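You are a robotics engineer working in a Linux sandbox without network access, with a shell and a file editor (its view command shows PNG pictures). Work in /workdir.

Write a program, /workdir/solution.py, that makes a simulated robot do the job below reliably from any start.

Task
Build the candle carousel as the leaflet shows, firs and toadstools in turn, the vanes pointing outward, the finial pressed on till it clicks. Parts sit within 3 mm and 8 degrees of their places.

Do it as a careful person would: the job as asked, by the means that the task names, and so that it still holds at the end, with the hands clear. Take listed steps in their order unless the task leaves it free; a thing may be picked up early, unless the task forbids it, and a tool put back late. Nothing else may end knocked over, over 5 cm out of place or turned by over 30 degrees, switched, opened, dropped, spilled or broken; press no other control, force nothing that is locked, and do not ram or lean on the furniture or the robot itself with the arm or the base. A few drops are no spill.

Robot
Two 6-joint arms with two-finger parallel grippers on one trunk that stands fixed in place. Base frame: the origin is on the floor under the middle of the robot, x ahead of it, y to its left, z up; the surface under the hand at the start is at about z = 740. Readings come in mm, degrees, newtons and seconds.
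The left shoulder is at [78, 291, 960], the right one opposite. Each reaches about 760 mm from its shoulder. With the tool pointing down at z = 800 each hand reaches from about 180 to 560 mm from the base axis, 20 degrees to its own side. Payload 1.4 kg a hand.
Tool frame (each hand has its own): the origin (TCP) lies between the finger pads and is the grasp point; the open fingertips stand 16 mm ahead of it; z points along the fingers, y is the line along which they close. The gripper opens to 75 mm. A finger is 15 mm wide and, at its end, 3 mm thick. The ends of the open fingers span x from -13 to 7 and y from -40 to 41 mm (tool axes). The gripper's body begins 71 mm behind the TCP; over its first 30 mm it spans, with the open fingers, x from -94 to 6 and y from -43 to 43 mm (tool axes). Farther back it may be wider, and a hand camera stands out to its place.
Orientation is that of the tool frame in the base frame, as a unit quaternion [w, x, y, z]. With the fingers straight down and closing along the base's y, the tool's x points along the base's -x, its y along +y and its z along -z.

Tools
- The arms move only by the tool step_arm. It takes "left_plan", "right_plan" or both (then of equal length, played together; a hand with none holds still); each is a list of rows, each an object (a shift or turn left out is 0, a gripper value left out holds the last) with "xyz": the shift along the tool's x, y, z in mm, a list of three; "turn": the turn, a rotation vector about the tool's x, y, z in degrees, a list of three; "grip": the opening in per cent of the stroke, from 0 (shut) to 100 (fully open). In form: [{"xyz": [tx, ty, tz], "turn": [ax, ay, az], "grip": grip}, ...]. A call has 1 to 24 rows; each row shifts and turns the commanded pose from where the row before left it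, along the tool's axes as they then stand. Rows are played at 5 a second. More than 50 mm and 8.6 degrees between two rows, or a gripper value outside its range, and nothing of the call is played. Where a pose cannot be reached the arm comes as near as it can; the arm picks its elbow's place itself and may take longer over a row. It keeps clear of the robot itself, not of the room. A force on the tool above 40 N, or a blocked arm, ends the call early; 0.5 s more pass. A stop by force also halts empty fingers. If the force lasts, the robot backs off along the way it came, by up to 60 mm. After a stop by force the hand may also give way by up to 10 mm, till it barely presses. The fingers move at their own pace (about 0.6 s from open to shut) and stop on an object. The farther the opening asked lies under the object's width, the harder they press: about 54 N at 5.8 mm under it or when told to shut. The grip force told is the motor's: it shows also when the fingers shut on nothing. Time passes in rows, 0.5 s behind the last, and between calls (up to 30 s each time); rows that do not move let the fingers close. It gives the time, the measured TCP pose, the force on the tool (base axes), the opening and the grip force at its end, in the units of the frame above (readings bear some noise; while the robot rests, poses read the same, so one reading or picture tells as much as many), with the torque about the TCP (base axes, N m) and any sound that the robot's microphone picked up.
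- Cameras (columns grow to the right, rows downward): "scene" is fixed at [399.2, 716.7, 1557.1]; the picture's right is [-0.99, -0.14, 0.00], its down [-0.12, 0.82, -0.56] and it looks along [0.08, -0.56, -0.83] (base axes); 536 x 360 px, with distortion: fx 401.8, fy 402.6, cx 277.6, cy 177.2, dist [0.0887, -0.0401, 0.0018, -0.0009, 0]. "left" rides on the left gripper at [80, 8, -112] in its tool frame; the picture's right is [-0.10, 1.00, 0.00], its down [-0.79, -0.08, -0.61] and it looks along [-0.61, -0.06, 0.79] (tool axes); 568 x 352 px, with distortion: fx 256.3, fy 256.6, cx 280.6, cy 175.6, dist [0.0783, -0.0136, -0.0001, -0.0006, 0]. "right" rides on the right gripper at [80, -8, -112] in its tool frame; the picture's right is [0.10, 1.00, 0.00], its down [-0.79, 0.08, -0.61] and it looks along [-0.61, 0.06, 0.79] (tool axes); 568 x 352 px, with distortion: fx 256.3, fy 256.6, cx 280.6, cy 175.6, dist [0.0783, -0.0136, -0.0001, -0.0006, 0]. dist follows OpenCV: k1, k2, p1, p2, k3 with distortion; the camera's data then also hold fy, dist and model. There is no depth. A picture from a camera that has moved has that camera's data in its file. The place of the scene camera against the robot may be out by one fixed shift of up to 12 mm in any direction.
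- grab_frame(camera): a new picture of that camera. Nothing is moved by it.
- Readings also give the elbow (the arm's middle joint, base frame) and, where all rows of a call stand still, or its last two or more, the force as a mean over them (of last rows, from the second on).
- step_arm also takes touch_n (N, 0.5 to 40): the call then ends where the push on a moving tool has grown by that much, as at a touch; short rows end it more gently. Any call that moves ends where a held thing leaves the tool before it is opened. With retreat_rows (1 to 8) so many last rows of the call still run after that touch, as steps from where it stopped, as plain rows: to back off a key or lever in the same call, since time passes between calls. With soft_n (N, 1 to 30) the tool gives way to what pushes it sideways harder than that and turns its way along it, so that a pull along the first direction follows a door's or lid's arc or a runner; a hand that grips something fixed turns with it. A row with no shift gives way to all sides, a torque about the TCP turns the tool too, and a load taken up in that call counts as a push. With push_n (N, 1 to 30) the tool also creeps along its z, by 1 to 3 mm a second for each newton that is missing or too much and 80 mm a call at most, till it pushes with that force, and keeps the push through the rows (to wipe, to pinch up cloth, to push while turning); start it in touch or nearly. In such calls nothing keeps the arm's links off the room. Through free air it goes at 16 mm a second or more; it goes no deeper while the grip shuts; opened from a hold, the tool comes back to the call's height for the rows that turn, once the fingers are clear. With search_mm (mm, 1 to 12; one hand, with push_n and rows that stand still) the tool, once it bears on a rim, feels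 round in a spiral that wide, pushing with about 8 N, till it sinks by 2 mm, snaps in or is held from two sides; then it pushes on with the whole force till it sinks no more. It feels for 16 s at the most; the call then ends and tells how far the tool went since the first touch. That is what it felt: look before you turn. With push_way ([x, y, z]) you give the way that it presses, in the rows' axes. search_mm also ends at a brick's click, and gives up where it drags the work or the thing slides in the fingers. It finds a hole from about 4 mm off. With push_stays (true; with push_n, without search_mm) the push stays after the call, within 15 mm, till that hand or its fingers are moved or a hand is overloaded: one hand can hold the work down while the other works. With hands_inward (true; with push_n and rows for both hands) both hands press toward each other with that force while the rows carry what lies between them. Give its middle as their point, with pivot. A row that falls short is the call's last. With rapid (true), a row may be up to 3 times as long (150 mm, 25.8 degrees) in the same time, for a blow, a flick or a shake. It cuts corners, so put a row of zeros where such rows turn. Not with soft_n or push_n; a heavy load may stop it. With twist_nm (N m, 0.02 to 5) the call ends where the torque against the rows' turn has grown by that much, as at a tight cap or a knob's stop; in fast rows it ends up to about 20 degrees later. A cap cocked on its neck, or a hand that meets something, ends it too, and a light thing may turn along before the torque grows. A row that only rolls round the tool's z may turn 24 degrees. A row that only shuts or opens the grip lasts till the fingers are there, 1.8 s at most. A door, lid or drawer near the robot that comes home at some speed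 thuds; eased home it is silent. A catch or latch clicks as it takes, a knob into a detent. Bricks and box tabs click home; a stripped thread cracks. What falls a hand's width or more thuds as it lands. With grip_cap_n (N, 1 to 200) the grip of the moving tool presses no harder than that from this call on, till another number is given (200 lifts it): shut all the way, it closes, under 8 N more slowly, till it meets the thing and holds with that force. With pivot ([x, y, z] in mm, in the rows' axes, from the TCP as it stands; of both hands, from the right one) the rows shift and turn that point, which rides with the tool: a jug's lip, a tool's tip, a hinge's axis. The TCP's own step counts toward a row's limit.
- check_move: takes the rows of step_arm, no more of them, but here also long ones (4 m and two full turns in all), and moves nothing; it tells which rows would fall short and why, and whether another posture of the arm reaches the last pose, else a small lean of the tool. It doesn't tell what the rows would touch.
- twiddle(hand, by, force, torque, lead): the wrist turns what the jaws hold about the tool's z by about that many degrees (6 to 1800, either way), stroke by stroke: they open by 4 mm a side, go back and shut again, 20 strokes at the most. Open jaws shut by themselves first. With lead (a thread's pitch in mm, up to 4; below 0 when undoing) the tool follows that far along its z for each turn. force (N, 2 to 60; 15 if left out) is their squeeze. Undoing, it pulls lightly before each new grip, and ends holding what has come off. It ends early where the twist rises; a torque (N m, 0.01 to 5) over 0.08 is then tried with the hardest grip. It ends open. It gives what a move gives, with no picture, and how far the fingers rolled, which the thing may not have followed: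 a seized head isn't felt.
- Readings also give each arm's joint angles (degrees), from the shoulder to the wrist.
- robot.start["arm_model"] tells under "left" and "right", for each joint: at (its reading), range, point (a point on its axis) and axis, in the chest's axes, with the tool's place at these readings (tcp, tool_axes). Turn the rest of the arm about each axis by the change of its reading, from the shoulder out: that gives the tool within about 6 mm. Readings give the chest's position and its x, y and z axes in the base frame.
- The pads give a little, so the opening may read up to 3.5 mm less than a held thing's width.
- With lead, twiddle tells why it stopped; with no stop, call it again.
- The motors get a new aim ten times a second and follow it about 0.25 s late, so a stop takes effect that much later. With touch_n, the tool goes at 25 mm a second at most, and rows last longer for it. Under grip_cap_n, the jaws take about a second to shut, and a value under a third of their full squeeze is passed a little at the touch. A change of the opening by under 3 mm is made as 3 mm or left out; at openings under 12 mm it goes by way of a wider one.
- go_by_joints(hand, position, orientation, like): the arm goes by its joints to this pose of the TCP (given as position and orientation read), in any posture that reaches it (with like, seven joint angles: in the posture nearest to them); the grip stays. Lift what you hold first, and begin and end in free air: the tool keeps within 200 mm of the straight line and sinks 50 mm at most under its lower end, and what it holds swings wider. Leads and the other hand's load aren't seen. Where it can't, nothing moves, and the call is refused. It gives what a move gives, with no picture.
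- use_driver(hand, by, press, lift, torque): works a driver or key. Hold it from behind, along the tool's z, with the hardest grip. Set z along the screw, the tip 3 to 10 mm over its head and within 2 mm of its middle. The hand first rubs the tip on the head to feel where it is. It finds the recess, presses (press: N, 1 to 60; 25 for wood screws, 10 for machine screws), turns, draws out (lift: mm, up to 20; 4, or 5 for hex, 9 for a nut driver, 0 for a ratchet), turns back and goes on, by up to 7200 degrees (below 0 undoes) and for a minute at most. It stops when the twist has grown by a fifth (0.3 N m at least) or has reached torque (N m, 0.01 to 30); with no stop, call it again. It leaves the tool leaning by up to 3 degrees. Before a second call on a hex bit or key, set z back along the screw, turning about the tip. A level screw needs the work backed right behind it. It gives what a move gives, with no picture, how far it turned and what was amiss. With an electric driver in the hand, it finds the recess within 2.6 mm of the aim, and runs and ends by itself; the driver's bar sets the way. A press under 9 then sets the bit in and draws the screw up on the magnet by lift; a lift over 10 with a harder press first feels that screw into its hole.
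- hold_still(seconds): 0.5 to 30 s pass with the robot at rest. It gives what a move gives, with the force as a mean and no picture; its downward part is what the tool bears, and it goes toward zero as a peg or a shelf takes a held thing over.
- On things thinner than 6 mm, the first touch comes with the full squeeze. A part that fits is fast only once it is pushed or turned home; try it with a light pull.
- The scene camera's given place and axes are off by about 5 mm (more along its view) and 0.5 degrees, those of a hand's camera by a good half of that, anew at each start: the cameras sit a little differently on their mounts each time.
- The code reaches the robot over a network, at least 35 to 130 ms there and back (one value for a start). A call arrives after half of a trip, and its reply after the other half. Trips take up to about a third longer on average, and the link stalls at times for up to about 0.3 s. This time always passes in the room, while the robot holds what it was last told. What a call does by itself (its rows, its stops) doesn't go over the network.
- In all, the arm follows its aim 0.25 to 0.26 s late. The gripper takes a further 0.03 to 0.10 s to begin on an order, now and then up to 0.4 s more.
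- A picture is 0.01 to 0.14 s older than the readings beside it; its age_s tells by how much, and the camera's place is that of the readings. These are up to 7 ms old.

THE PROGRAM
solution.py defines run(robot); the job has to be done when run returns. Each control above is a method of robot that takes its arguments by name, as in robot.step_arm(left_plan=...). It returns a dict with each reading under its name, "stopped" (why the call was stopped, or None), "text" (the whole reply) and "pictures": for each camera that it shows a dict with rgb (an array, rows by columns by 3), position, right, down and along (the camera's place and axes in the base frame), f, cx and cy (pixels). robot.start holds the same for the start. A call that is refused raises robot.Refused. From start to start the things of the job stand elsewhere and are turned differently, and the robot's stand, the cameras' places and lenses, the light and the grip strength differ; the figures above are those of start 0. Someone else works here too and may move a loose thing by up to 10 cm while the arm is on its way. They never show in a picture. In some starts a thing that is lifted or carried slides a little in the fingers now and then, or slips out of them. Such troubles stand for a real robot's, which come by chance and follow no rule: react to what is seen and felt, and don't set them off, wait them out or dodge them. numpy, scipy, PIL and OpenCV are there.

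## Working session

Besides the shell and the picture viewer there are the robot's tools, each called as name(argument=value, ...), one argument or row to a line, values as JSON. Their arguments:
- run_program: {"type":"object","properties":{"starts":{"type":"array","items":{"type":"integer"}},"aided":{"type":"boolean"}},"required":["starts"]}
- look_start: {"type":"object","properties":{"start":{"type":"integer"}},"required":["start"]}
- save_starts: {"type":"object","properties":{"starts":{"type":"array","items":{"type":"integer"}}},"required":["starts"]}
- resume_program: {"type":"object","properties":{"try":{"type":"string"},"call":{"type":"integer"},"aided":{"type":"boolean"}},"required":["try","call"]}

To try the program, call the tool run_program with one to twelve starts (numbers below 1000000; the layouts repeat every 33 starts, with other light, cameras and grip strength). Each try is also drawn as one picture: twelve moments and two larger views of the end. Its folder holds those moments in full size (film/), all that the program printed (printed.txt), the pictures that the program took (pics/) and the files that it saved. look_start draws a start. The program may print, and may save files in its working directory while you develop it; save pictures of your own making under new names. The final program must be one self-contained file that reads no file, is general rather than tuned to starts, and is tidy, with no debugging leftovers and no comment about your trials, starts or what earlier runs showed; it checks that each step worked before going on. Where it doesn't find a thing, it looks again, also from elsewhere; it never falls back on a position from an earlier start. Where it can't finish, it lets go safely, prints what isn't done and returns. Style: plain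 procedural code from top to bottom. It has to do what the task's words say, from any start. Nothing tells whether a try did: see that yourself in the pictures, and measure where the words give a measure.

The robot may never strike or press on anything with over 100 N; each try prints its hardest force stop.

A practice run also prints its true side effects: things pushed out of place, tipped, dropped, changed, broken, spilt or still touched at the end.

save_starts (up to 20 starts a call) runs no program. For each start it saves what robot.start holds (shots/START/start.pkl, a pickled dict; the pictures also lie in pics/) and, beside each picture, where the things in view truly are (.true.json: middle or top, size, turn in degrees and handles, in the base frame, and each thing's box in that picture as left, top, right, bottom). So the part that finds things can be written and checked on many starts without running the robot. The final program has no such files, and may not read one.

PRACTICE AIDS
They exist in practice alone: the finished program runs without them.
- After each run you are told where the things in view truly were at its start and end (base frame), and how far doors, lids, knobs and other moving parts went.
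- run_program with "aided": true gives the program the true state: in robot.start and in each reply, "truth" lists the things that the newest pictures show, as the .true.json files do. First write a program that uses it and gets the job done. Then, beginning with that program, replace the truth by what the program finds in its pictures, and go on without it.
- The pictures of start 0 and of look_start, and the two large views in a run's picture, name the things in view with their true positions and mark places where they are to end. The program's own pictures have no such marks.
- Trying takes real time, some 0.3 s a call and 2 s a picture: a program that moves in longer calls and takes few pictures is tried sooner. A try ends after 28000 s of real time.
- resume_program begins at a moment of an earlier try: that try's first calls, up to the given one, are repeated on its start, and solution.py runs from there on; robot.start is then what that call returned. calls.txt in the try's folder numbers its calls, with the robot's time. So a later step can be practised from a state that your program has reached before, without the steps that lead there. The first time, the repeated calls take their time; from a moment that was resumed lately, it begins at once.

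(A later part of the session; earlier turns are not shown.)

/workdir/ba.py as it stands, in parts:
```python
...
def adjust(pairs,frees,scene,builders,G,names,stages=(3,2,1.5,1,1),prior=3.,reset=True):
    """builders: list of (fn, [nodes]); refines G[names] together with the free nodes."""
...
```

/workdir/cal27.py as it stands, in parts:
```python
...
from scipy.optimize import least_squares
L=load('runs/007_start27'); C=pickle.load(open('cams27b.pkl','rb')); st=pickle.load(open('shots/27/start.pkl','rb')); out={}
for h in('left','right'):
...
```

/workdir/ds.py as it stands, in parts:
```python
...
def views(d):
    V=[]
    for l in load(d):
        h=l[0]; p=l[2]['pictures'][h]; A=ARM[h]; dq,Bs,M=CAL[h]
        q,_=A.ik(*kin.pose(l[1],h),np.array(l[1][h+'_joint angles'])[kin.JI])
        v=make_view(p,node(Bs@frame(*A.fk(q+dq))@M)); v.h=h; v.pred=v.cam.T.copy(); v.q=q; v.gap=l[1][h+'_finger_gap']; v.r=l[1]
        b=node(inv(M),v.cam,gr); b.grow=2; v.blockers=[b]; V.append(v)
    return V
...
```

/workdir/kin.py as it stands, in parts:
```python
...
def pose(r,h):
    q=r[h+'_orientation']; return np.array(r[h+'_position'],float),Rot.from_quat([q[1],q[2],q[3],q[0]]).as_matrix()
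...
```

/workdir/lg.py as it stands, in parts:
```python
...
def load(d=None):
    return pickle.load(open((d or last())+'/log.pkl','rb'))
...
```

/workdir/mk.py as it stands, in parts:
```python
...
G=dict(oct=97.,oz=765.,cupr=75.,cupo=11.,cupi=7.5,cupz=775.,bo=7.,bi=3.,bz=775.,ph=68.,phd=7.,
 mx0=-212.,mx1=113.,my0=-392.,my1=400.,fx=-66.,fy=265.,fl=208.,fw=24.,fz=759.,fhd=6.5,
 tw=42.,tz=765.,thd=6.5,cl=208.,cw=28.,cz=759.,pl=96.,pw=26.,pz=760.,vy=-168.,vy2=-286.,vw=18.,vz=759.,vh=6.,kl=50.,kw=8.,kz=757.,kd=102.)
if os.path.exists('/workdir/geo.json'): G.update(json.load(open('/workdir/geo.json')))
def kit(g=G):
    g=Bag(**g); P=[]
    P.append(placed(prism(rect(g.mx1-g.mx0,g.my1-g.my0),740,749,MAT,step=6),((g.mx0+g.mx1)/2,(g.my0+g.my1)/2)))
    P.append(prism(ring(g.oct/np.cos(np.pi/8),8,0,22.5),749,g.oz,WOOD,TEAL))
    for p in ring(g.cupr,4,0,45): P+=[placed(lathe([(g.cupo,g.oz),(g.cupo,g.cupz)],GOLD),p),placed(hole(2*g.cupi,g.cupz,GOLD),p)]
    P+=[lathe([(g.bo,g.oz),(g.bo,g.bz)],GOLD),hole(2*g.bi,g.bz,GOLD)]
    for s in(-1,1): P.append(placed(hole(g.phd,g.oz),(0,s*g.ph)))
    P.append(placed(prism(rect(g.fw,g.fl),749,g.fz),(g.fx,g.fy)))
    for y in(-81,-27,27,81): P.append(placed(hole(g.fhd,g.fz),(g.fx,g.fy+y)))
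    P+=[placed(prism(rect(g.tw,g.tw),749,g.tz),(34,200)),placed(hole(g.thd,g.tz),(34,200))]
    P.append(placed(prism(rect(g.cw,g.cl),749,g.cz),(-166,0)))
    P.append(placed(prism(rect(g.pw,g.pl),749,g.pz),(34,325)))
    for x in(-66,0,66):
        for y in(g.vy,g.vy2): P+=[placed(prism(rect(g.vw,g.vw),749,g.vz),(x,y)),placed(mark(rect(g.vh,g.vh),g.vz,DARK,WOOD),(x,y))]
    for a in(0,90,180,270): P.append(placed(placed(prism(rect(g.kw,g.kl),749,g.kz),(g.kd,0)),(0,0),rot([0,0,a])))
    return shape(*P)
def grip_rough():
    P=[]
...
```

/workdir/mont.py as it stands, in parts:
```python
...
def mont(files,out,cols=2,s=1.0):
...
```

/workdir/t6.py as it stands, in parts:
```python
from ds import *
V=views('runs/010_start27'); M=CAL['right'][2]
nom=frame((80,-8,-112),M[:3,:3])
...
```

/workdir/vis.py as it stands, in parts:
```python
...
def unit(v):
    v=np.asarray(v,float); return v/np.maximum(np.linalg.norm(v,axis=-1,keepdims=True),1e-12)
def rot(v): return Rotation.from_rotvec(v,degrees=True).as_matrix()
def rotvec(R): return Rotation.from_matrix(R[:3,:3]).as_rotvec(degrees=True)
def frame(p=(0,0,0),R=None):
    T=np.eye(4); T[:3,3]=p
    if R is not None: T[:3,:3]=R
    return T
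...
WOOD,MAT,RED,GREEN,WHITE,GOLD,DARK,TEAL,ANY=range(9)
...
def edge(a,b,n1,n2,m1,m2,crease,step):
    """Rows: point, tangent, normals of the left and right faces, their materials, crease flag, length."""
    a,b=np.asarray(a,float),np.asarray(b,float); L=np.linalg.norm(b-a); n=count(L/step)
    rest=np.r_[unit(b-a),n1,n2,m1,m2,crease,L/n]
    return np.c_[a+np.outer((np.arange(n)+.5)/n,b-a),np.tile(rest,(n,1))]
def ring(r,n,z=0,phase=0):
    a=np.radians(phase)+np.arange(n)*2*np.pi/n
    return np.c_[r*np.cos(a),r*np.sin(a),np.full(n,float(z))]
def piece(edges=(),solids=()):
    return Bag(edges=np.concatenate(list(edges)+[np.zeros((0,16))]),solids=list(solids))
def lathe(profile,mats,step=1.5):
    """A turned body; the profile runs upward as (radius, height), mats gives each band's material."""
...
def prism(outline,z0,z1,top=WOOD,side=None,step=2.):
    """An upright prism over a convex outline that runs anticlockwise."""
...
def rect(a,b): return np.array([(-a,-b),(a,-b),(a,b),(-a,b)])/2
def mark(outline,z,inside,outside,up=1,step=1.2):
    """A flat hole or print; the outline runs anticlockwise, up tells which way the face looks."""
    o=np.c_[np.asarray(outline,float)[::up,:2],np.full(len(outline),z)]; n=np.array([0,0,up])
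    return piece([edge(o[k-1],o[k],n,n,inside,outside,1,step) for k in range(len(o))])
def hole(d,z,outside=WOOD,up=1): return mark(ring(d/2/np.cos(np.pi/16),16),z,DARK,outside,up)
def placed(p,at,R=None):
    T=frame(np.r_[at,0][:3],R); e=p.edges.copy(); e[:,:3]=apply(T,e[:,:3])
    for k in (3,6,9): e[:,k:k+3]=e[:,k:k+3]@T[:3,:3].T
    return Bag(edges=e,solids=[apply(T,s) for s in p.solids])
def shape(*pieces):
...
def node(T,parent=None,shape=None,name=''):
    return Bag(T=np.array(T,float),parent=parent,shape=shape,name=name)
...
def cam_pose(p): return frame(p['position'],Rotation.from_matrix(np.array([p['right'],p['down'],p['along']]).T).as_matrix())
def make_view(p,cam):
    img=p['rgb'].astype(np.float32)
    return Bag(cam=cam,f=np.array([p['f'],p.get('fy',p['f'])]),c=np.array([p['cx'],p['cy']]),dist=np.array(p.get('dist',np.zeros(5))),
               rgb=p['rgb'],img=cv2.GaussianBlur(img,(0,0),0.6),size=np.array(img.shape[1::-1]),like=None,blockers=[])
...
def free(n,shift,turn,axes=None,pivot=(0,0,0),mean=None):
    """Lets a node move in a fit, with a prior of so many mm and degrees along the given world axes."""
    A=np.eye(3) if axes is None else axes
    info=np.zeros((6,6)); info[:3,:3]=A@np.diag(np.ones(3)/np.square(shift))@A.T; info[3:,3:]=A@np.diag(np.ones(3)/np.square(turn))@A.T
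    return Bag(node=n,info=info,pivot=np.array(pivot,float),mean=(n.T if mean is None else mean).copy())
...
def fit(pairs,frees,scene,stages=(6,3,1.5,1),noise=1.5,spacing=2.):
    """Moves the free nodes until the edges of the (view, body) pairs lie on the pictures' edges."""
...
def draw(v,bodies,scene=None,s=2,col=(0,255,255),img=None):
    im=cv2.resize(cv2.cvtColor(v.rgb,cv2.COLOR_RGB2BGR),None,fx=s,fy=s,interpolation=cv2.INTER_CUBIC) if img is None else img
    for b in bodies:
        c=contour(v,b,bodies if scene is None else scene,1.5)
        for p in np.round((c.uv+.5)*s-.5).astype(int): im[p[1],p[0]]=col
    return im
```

View /workdir/v/a.png

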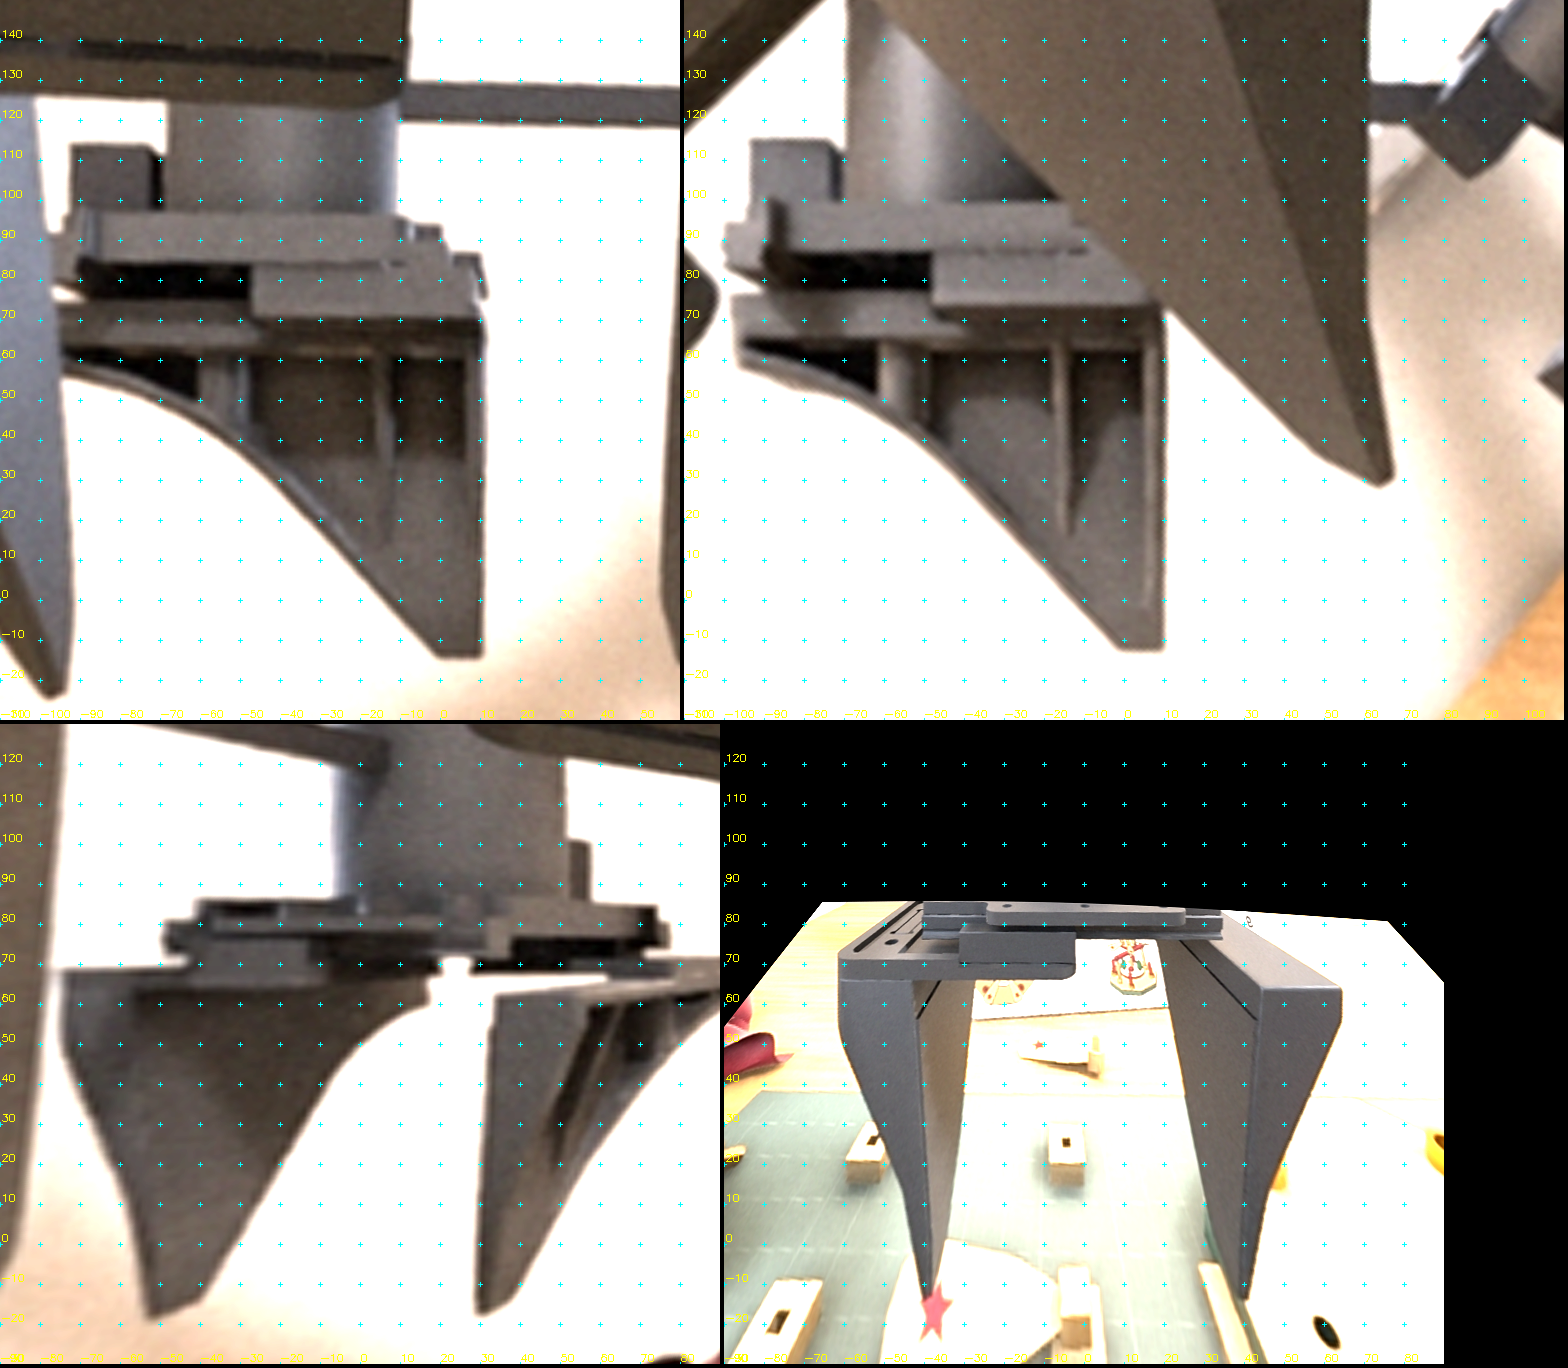

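```bash
cd /workdir; cat >> vis.py <<'EOF'
def loft(sections,mat,step=1.5):
    """A body through convex cross-sections (anticlockwise seen from the last one)."""
    S=np.array(sections,float); m,n=S.shape[:2]; nx=np.roll(S,-1,1)
    N=unit(np.cross(nx[1:]-S[:-1],S[1:]-nx[:-1])); ax=unit(np.cross(S[0,1]-S[0,0],S[0,2]-S[0,1])); E=[]
    for i in range(m):
        for k in range(n):
            E.append(edge(S[i,k],nx[i,k],N[i,k] if i<m-1 else ax,N[i-1,k] if i else -ax,mat,mat,0,step))
            if i<m-1: E.append(edge(S[i,k],S[i+1,k],N[i,k-1],N[i,k],mat,mat,0,step))
    return piece(E,[np.r_[S[i],S[i+1]] for i in range(m-1)])
EOF
cat >> mk.py <<'EOF'
for k,v in dict(bx=0.,by=0.,
 pr=2.75,ta=8.,tb=7.,tc=6.5,td=25.,te=12.4,tf=28.,tg=11.,th=8.3,ti=4.5,tj=40.,
 fa=8.,fb=5.5,fc=15.,fd=12.5,fe=7.,ff=30.,fg=10.5,fh=4.5,fi=41.,fj=8.,fk=54.,
 ca=6.6,cb=57.,cc=2.,cd=63.,
 ha=11.,hb=37.,hc=23.,hd=6.3,he=4.5,hf=39.,hg=2.5,hh=48.,hr=28.,hw=6.4,
 ua=26.,ub=48.,uc=35.,ud=8.3,ue=6.6,uf=81.,ug=84.,uh=2.75,ui=150.,ur=33.,uw=6.2,
 pa=14.,pb=8.4,pc=24.,pd=6.,pe=30.,pf=7.7,pg=7.3,pg2=7.2,ph2=5.8,pi=95.,pj=8.,pk=101.,pm=110.,pn=2.75,po=120.,
 ba=162.,bb=18.,bc=9.,bd=68.,be=7.,bf=8.,
 va=5.5,vb=13.,vc=12.,vd=26.,ve=19.5,vt=25.,vth=2.5,v1=5.,v2=24.,v3=11.,v4=67.,v5=18.,v6=73.5,v7=11.,v8=75.,vs=57.,vr=7.6,vx=12.,
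 ball=11.,
 gx=7.,gz=16.,g0=-4.,g1=-29.,g2=-50.,g3=-70.,go0=2.5,go1=9.5,go2=18.,go3=25.,gi0=0.,gi1=1.5,gi2=2.8,gi3=3.9,gz1=-12.,gz3=-55.).items(): G.setdefault(k,v)
def toad(g=G):
    g=Bag(**g); return shape(lathe([(g.pr-.7,0),(g.pr,1),(g.pr,g.ta),(g.tb,g.ta),(g.tc,g.td),(g.te,g.td),(g.te,g.tf),(g.tg,32),(g.th,36),(g.ti,g.tj-1.2),(.5,g.tj)],[ANY]*3+[WHITE]*2+[RED]*7))
def fir(g=G):
    g=Bag(**g); return shape(lathe([(g.pr-.7,0),(g.pr,1),(g.pr,g.fa),(g.fb,g.fa),(g.fb,g.fc),(g.fd,g.fc),(g.fe,g.ff),(g.fg,g.ff),(g.fh,g.fi),(g.fj,g.fi),(.4,g.fk)],[ANY]*5+[GREEN]*7))
def candle(g=G):
    g=Bag(**g); return shape(lathe([(g.ca-1,0),(g.ca,1.5),(g.ca,g.cb),(g.cc,g.cd)],RED))
def hub(g=G):
    g=Bag(**g); P=[lathe([(7,0),(7,g.ha),(g.hb,g.ha),(g.hb,g.hc),(g.hd,g.hc),(g.he,g.hf),(g.hg,g.hf),(g.hg,g.hh-1),(g.hg-.7,g.hh)],[WOOD,WOOD,RED,RED]+[WOOD]*6)]
    for a in range(0,360,60): P.append(placed(placed(mark(rect(g.hw,g.hw),g.hc,DARK,WOOD),(g.hr,0)),(0,0),rot([0,0,a])))
    return shape(*P)
def turntable(g=G):
    g=Bag(**g); P=[lathe([(2,0),(g.uh,1),(g.uh,16),(7,16),(7,g.ua),(g.ub,g.ua),(g.ub,g.uc),(g.ud,g.uc),(g.ue,g.uc+6),(g.ue,g.uf),(g.uh+1.5,g.ug),(g.uh,g.ug),(g.uh,g.ui-2),(1.5,g.ui)],[GOLD]*3+[WOOD]*2+[RED,RED,WHITE]+[WOOD]*4+[GOLD]*3)]
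    for p in ring(g.ur,4): P.append(placed(hole(g.uw,g.uc,WHITE),p))
    return shape(*P)
def pillar(g=G):
    g=Bag(**g); return shape(lathe([(2.5,0),(3.3,1),(3.3,g.pa),(g.pb,g.pa),(g.pb,g.pc),(g.pd,g.pe),(g.pg,45),(g.pf,60),(g.pg2,77),(g.ph2,g.pi),(g.pj,g.pk),(g.pj,g.pm),(g.pn,g.pm),(g.pn,g.po-1),(g.pn-.7,g.po)],WOOD))
def beam(g=G):
    g=Bag(**g); a,b=g.ba/2,g.bb/2; o=[(a-3,-b),(a,3-b),(a,b-3),(a-3,b)]; P=[prism(np.r_[o,-np.array(o)],0,g.bc,RED)]
    for x,d in((-g.bd,g.be),(0,g.bf),(g.bd,g.be)): P+=[placed(hole(d,g.bc,RED),(x,0)),placed(hole(d,0,RED,-1),(x,0))]
    return shape(*P)
def vane(g=G):
    g=Bag(**g); o=np.array([(g.vx/2,-g.v1),(g.v2,-g.v3),(g.v4,-g.v5),(g.v6,-g.v7)]); o=np.r_[o,[(g.v8,0)],o[::-1]*[1,-1]]
    star=ring(g.vr,10,0,90)*np.tile([1,.42],5)[:,None]+[g.vs,0,0]; R=rot([g.vt,0,0])
    return shape(prism(rect(g.va,g.va),0,g.vb,step=1),prism(rect(g.vx,g.vc),g.vb,g.vd,step=1),placed(prism(o,-g.vth/2,g.vth/2,WOOD,ANY),(0,0,g.ve),R),
      placed(mark(star,g.vth/2,RED,WOOD),(0,0,g.ve),R))
def ball(g=G):
    a=np.radians(np.arange(-80,81,10)); return shape(lathe(np.c_[g['ball']*np.cos(a),g['ball']*np.sin(a)],GOLD))
def finger(g=G,side=1):
    g=Bag(**g); S=[]
    for z,far,i,o in((g.gz3,g.g3,g.gi3,g.go3),(-36,g.g2,g.gi2,g.go2),(g.gz1,g.g1,g.gi1,g.go1),(g.gz,g.g0,g.gi0,g.go0)):
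        S.append([(far,side*i,z),(g.gx,side*i,z),(g.gx,side*o,z),(far,side*(i+2.5),z)][::side])
    return shape(loft(S,DARK))
EOF
sed -i 's/    g=Bag(\*\*g); P=\[\]$/    g=Bag(**g); P=[]; Q=[]/' mk.py
python3 - <<'EOF'
s=open('/workdir/mk.py').read()
s=s.replace("P.append(prism(ring(g.oct","Q.append(prism(ring(g.oct").replace("ring(g.cupr,4,0,45): P+=","ring(g.cupr,4,0,45): Q+=").replace("    P+=[lathe([(g.bo","    Q+=[lathe([(g.bo").replace("for s in(-1,1): P.append(placed(hole(g.phd","for s in(-1,1): Q.append(placed(hole(g.phd")
s=s.replace("rot([0,0,a])))\n    return shape(*P)\ndef grip_rough","rot([0,0,a])))\n    return shape(*P,*[placed(q,(g.bx,g.by)) for q in Q])\ndef grip_rough")
open('/workdir/mk.py','w').write(s)
EOF
cat > t7.py <<'EOF'
from ds import *
for k in list(G)[:list(G).index('bx')]:
    if k in('oz','cupz','bz','fz','tz','cz','pz','vz','kz'): G[k]=749+(G[k]-749)/1.009
    else: G[k]/=1.009
G.update(fx=-66,fy=265,tw=40,thd=6.3,vh=6.4)
K=node(frame((440,66,0)),shape=kit()); V=views('runs/007_start27')+views('runs/010_start27')[:34]
def N(fn,p,yaw=0,R=np.eye(3)): return node(frame(p,rot([0,0,yaw])@R),shape=fn(),name=fn.__name__)
B=[N(toad,(328,385,749)),N(toad,(234,-15,749)),N(fir,(413,379,749)),N(fir,(523,453,749)),N(hub,(257,-123,749),-60),N(turntable,(474,266,749),-45),N(pillar,(474,363,750)),N(pillar,(474,419,750)),N(beam,(289,331,749),90)]+[N(candle,(274,y,749)) for y in(-9,41,91,141)]+[N(vane,(x,-100,750),-90,rot([0,3,0])) for x in(374,440)]
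S=[K]+B
for v in V: fit([(v,K)],[free(v.cam,1.5,.4)],S,stages=(3,2,1.5))
for b,step in((B[4],5),(B[5],5)):
    T0=b.T.copy(); best=[]
    for a in range(0,90,step):
        b.T=T0@frame((0,0,0),rot([0,0,a])); r=fit([(v,b) for v in V[48:]],[],S,stages=(2,)); best.append((sum(c.match.sum() for c in r.work),a))
    print(b.name,max(best)); b.T=T0@frame((0,0,0),rot([0,0,max(best)[1]]))
pairs=[(v,b) for v in V for b in S if b is K or np.linalg.norm(v.cam.T[:3,3]-b.T[:3,3])<330]
names=[k for k in G if k not in('fx','fy','ball') and k[0]!='g']
builders=[(kit,[K])]+[(fn,[b for b in B if b.name==fn.__name__]) for fn in(toad,fir,hub,turntable,pillar,beam,candle,vane)]
fr=[free(v.cam,2,.5) for v in V]+[free(b,(.3,.3,.1) if b.name!='vane' else (.5,1,.7),(.3,.3,5) if b.name not in('vane','pillar','candle') else 1.5) for b in B]
r=adjust(pairs,fr,S,builders,G,names,stages=(3,2,2,1.5,1.5,1,1),prior=1.5)
json.dump(G,open('geo.json','w'))
for b in B: print(b.name,b.T[:3,3],rotvec(b.T))
pickle.dump(([v.cam.T for v in V],[(b.name,b.T) for b in B]),open('ba27.pkl','wb'))
def c(i,x,y,r=70):
    im=draw(V[48+i],S,s=3)[::-1,::-1]; return im[3*(y-r):3*(y+r),3*(x-r):3*(x+r)]
mont([c(1,290,220),c(5,290,200),c(2,320,150),c(20,290,250),c(19,290,250),c(24,300,230),c(25,290,230),c(17,260,270)],'v/a.png',4,1)
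EOF
cp geo.json geo0.json; time python3 t7.py
```

```text
hub (np.float64(790.1746880814756), 60)
turntable (np.float64(1944.7688038070949), 0)
oct=95.28 oz=766.69 cupr=76.15 cupo=10.35 cupi=6.94 cupz=778.72 bo=7.82 bi=2.71 bz=778.60 ph=68.15 phd=7.61 mx0=-215.94 mx1=112.97 my0=-399.63(±0.2) my1=399.62 fl=210.01 fw=24.26 fz=758.89 fhd=6.13 tw=40.10 tz=769.31(±0.9) thd=6.30(±1.5) cl=200.31(±0.2) cw=28.04 cz=758.99 pl=90.03 pw=26.35 pz=762.84 vy=-165.30 vy2=-285.31 vw=20.06 vz=762.92 vh=6.09 kl=50.41 kw=11.45 kz=753.71 kd=100.85 bx=-2.67 by=-0.13 pr=2.66 ta=7.35(±0.3) tb=6.97 tc=6.91(±0.3) td=27.52(±0.2) te=12.40 tf=30.21(±0.4) tg=11.37(±0.2) th=9.32 ti=5.35(±1.1) tj=39.97(±0.7) fa=7.50(±0.3) fb=5.83(±0.2) fc=18.12(±0.2) fd=12.20 fe=6.89(±0.4) ff=30.16(±0.2) fg=10.18 fh=5.02(±0.4) fi=41.25(±0.2) fj=7.74 fk=54.44(±0.3) ca=6.93 cb=55.96 cc=1.08 cd=64.02 ha=11.88(±0.2) hb=37.00 hc=23.99(±0.2) hd=6.99 he=5.01(±0.2) hf=39.99(±0.3) hg=2.62 hh=48.12(±0.3) hr=28.04 hw=6.16 ua=25.88 ub=47.99 uc=33.80 ud=8.83 ue=6.94 uf=80.24(±0.4) ug=85.08(±0.2) uh=2.87 ui=149.81(±0.2) ur=32.94 uw=5.59 pa=13.03(±0.2) pb=8.46 pc=24.57(±0.5) pd=5.64 pe=31.07(±0.5) pf=7.55 pg=7.29 pg2=7.31 ph2=5.52 pi=92.16(±0.4) pj=7.94 pk=98.21(±0.4) pm=107.72 pn=2.88 po=119.74(±0.2) ba=161.92(±0.2) bb=18.05 bc=8.84 bd=67.92 be=6.25 bf=7.20(±0.2) va=5.50(±1.5) vb=13.48(±0.4) vc=11.52 vd=26.91(±0.4) ve=20.79(±0.4) vt=24.93(±0.3) vth=0.15 v1=4.32 v2=24.19(±0.4) v3=11.13 v4=66.03(±0.2) v5=18.08 v6=73.09(±0.2) v7=11.06(±0.2) v8=75.10 vs=56.04 vr=8.59 vx=11.59
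match 0.732 rms 0.315
toad [327.94 384.95 748.99] [ 0.03 -0.02  0.2 ]
toad [234.05 -15.13 749.03] [0.03 0.07 0.78]
fir [412.94 379.02 749.  ] [ 0.01 -0.04 -0.86]
fir [522.95 453.1  749.02] [-0.03 -0.05 -0.79]
hub [ 257.02 -123.16  749.  ] [0.08 0.   0.44]
turntable [474.17 266.14 749.01] [  0.06  -0.08 -45.  ]
pillar [474.05 363.05 749.98] [ 0.02 -0.01 -0.01]
pillar [473.99 419.1  750.01] [ 0.04  0.   -0.43]
beam [289.07 331.04 749.07] [-0.45 -0.46 90.03]
candle [274.01  -9.08 748.96] [ 0.12  0.14 -0.  ]
candle [274.02  40.92 749.  ] [-0.02  0.05 -0.19]
candle [273.95  90.95 749.05] [-0.06  0.07  0.18]
candle [273.93 140.97 748.98] [-0.12  0.1  -0.01]
vane [374.16 -99.01 749.92] [  1.86   1.78 -90.45]
vane [440.16 -99.04 749.94] [  1.94   1.75 -90.45]
real	1m59.740s
user	2m33.736s
sys	0m1.746s
```

View /workdir/v/a.png

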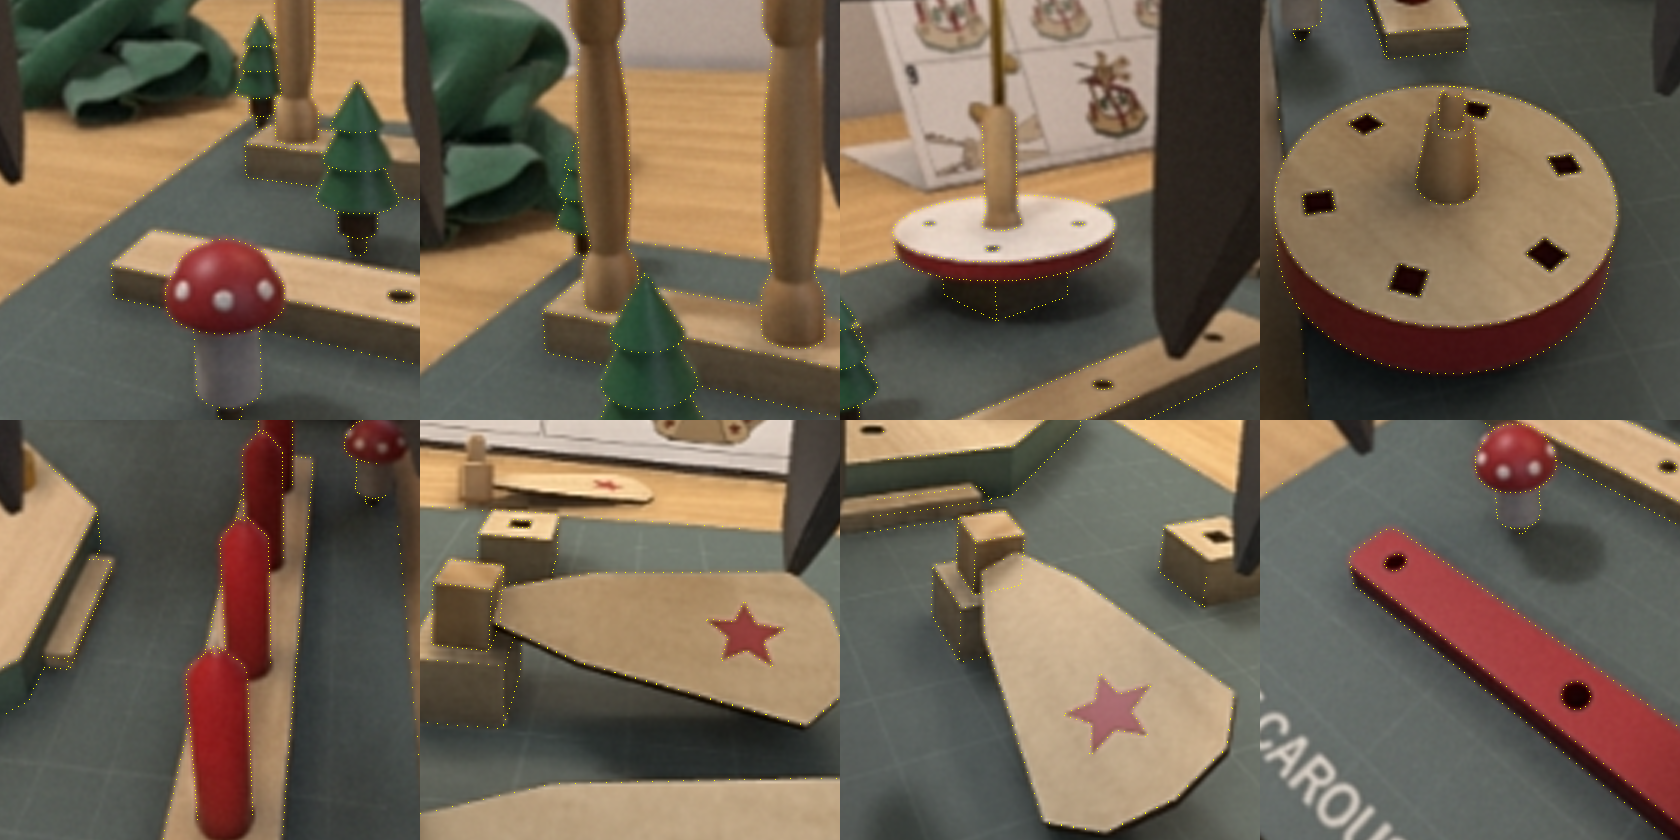

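```bash
cd /workdir; cat > t8.py <<'EOF'
from ds import *
def fl(g=G): return finger(g,1)
def fr_(g=G): return finger(g,-1)
SH={1:fl(),-1:fr_()}; body=shape(prism(rect(102,150)+[-43,0],-130,-66),prism(rect(40,100)+[-12,25],-130,-58),prism(rect(40,100)+[-12,-25],-130,-58))
pairs=[];frees=[];NL={1:[],-1:[]};V=[];Ms={'left':[],'right':[]}
def fingers(tool,gap):
    F=[node(frame((0,s*gap/2,0)),tool,SH[s]) for s in(1,-1)]
    NL[1].append(F[0]);NL[-1].append(F[1]); b=node(np.eye(4),tool,body); return F,F+[b]
ST=[pickle.load(open(f'shots/{s}/start.pkl','rb')) for s in range(33)]
for h in Ms:
    M=[inv(frame(*kin.pose(s,h)))@cam_pose(s['pictures'][h]) for s in ST]
    Ms[h]=frame(np.mean([m[:3,3] for m in M],0),Rotation.from_matrix([m[:3,:3] for m in M]).mean().as_matrix()); print(h,Ms[h][:3,3],rotvec(Ms[h]),np.std([m[:3,3] for m in M],0),np.std([rotvec(m[:3,:3]@Ms[h][:3,:3].T) for m in M],0))
for s in ST:
    for h in Ms:
        tool=node(np.eye(4)); cam=node(Ms[h],tool); v=make_view(s['pictures'][h],cam); F,v.blockers=fingers(tool,75); v.h=h; v.F=F
        f=free(cam,2,.4); fit([(v,x) for x in F],[f],[],stages=(8,5,3,2)); pairs+=[(v,x) for x in F]; frees.append(f); V.append(v)
W=views('runs/010_start27'); cam=V[27*2+1].cam
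for i in(35,36,37):
    v=W[i]; v.cam=cam; v.F,v.blockers=fingers(cam.parent,v.gap); pairs+=[(v,x) for x in v.F]
for i in(39,41,43,45,47,49,51,53):
    v=W[i]; T=W[i-1].cam.T@inv(cam.T); v.cam=node(inv(T)@v.cam.T); v.blockers[0].parent=v.cam
    v.F,b=fingers(node(np.eye(4)),W[i-1].gap); v.blockers+=b; f=free(v.cam,3,.3); fit([(v,x) for x in v.F],[f],[],stages=(5,3,2)); pairs+=[(v,x) for x in v.F]; frees.append(f)
names=[k for k in G if k[0]=='g']
r=adjust(pairs,frees,[],[(fl,NL[1]),(fr_,NL[-1])],G,names,stages=(3,2,2,1.5,1.5,1,1),prior=2)
json.dump(G,open('geo.json','w'))
for h in Ms:
    D=np.array([np.r_[v.cam.T[:3,3]-Ms[h][:3,3],rotvec(v.cam.T[:3,:3]@Ms[h][:3,:3].T)] for v in V if v.h==h]); print(h,D.mean(0),D.std(0))
print(cam.T[:3,3]-Ms['right'][:3,3],V[54].cam.T[:3,3]-Ms['left'][:3,3])
mont([draw(v,v.F,[],s=2)[::-1,::-1][40:520,200:1000] for v in(V[0],V[7],W[36],W[47])],'v/a.png',2,1)
EOF
time python3 t8.py
```

```text
left [  80.08    7.6  -111.97] [-28.44 -31.37  91.76] [0.75 0.59 0.19] [0.06 0.05 0.07]
right [  80.2    -7.97 -111.06] [-30.56 -27.71  81.11] [0.48 0.29 0.19] [0.05 0.07 0.07]
gx=7.84(±0.3) gz=13.64(±0.3) g0=-4.57(±0.3) g1=-29.39(±0.5) g2=-51.32(±0.6) g3=-78.82(±0.9) go0=2.15 go1=6.82 go2=16.50(±0.2) go3=24.33 gi0=-0.45 gi1=0.73 gi2=2.68(±0.2) gi3=1.88(±0.3) gz1=-12.85(±0.4) gz3=-55.45(±0.3)
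match 0.795 rms 0.3
left [ 0.28  0.18  0.8  -0.1   0.13 -0.04] [2.17 1.4  2.47 0.18 0.11 0.13]
right [ 0.38  0.39 -1.05 -0.08  0.03  0.01] [2.12 1.64 2.25 0.16 0.11 0.15]
[-0.2  -1.34  3.97] [1.71 3.18 1.61]
real	0m7.752s
user	0m12.514s
sys	0m0.388s
```

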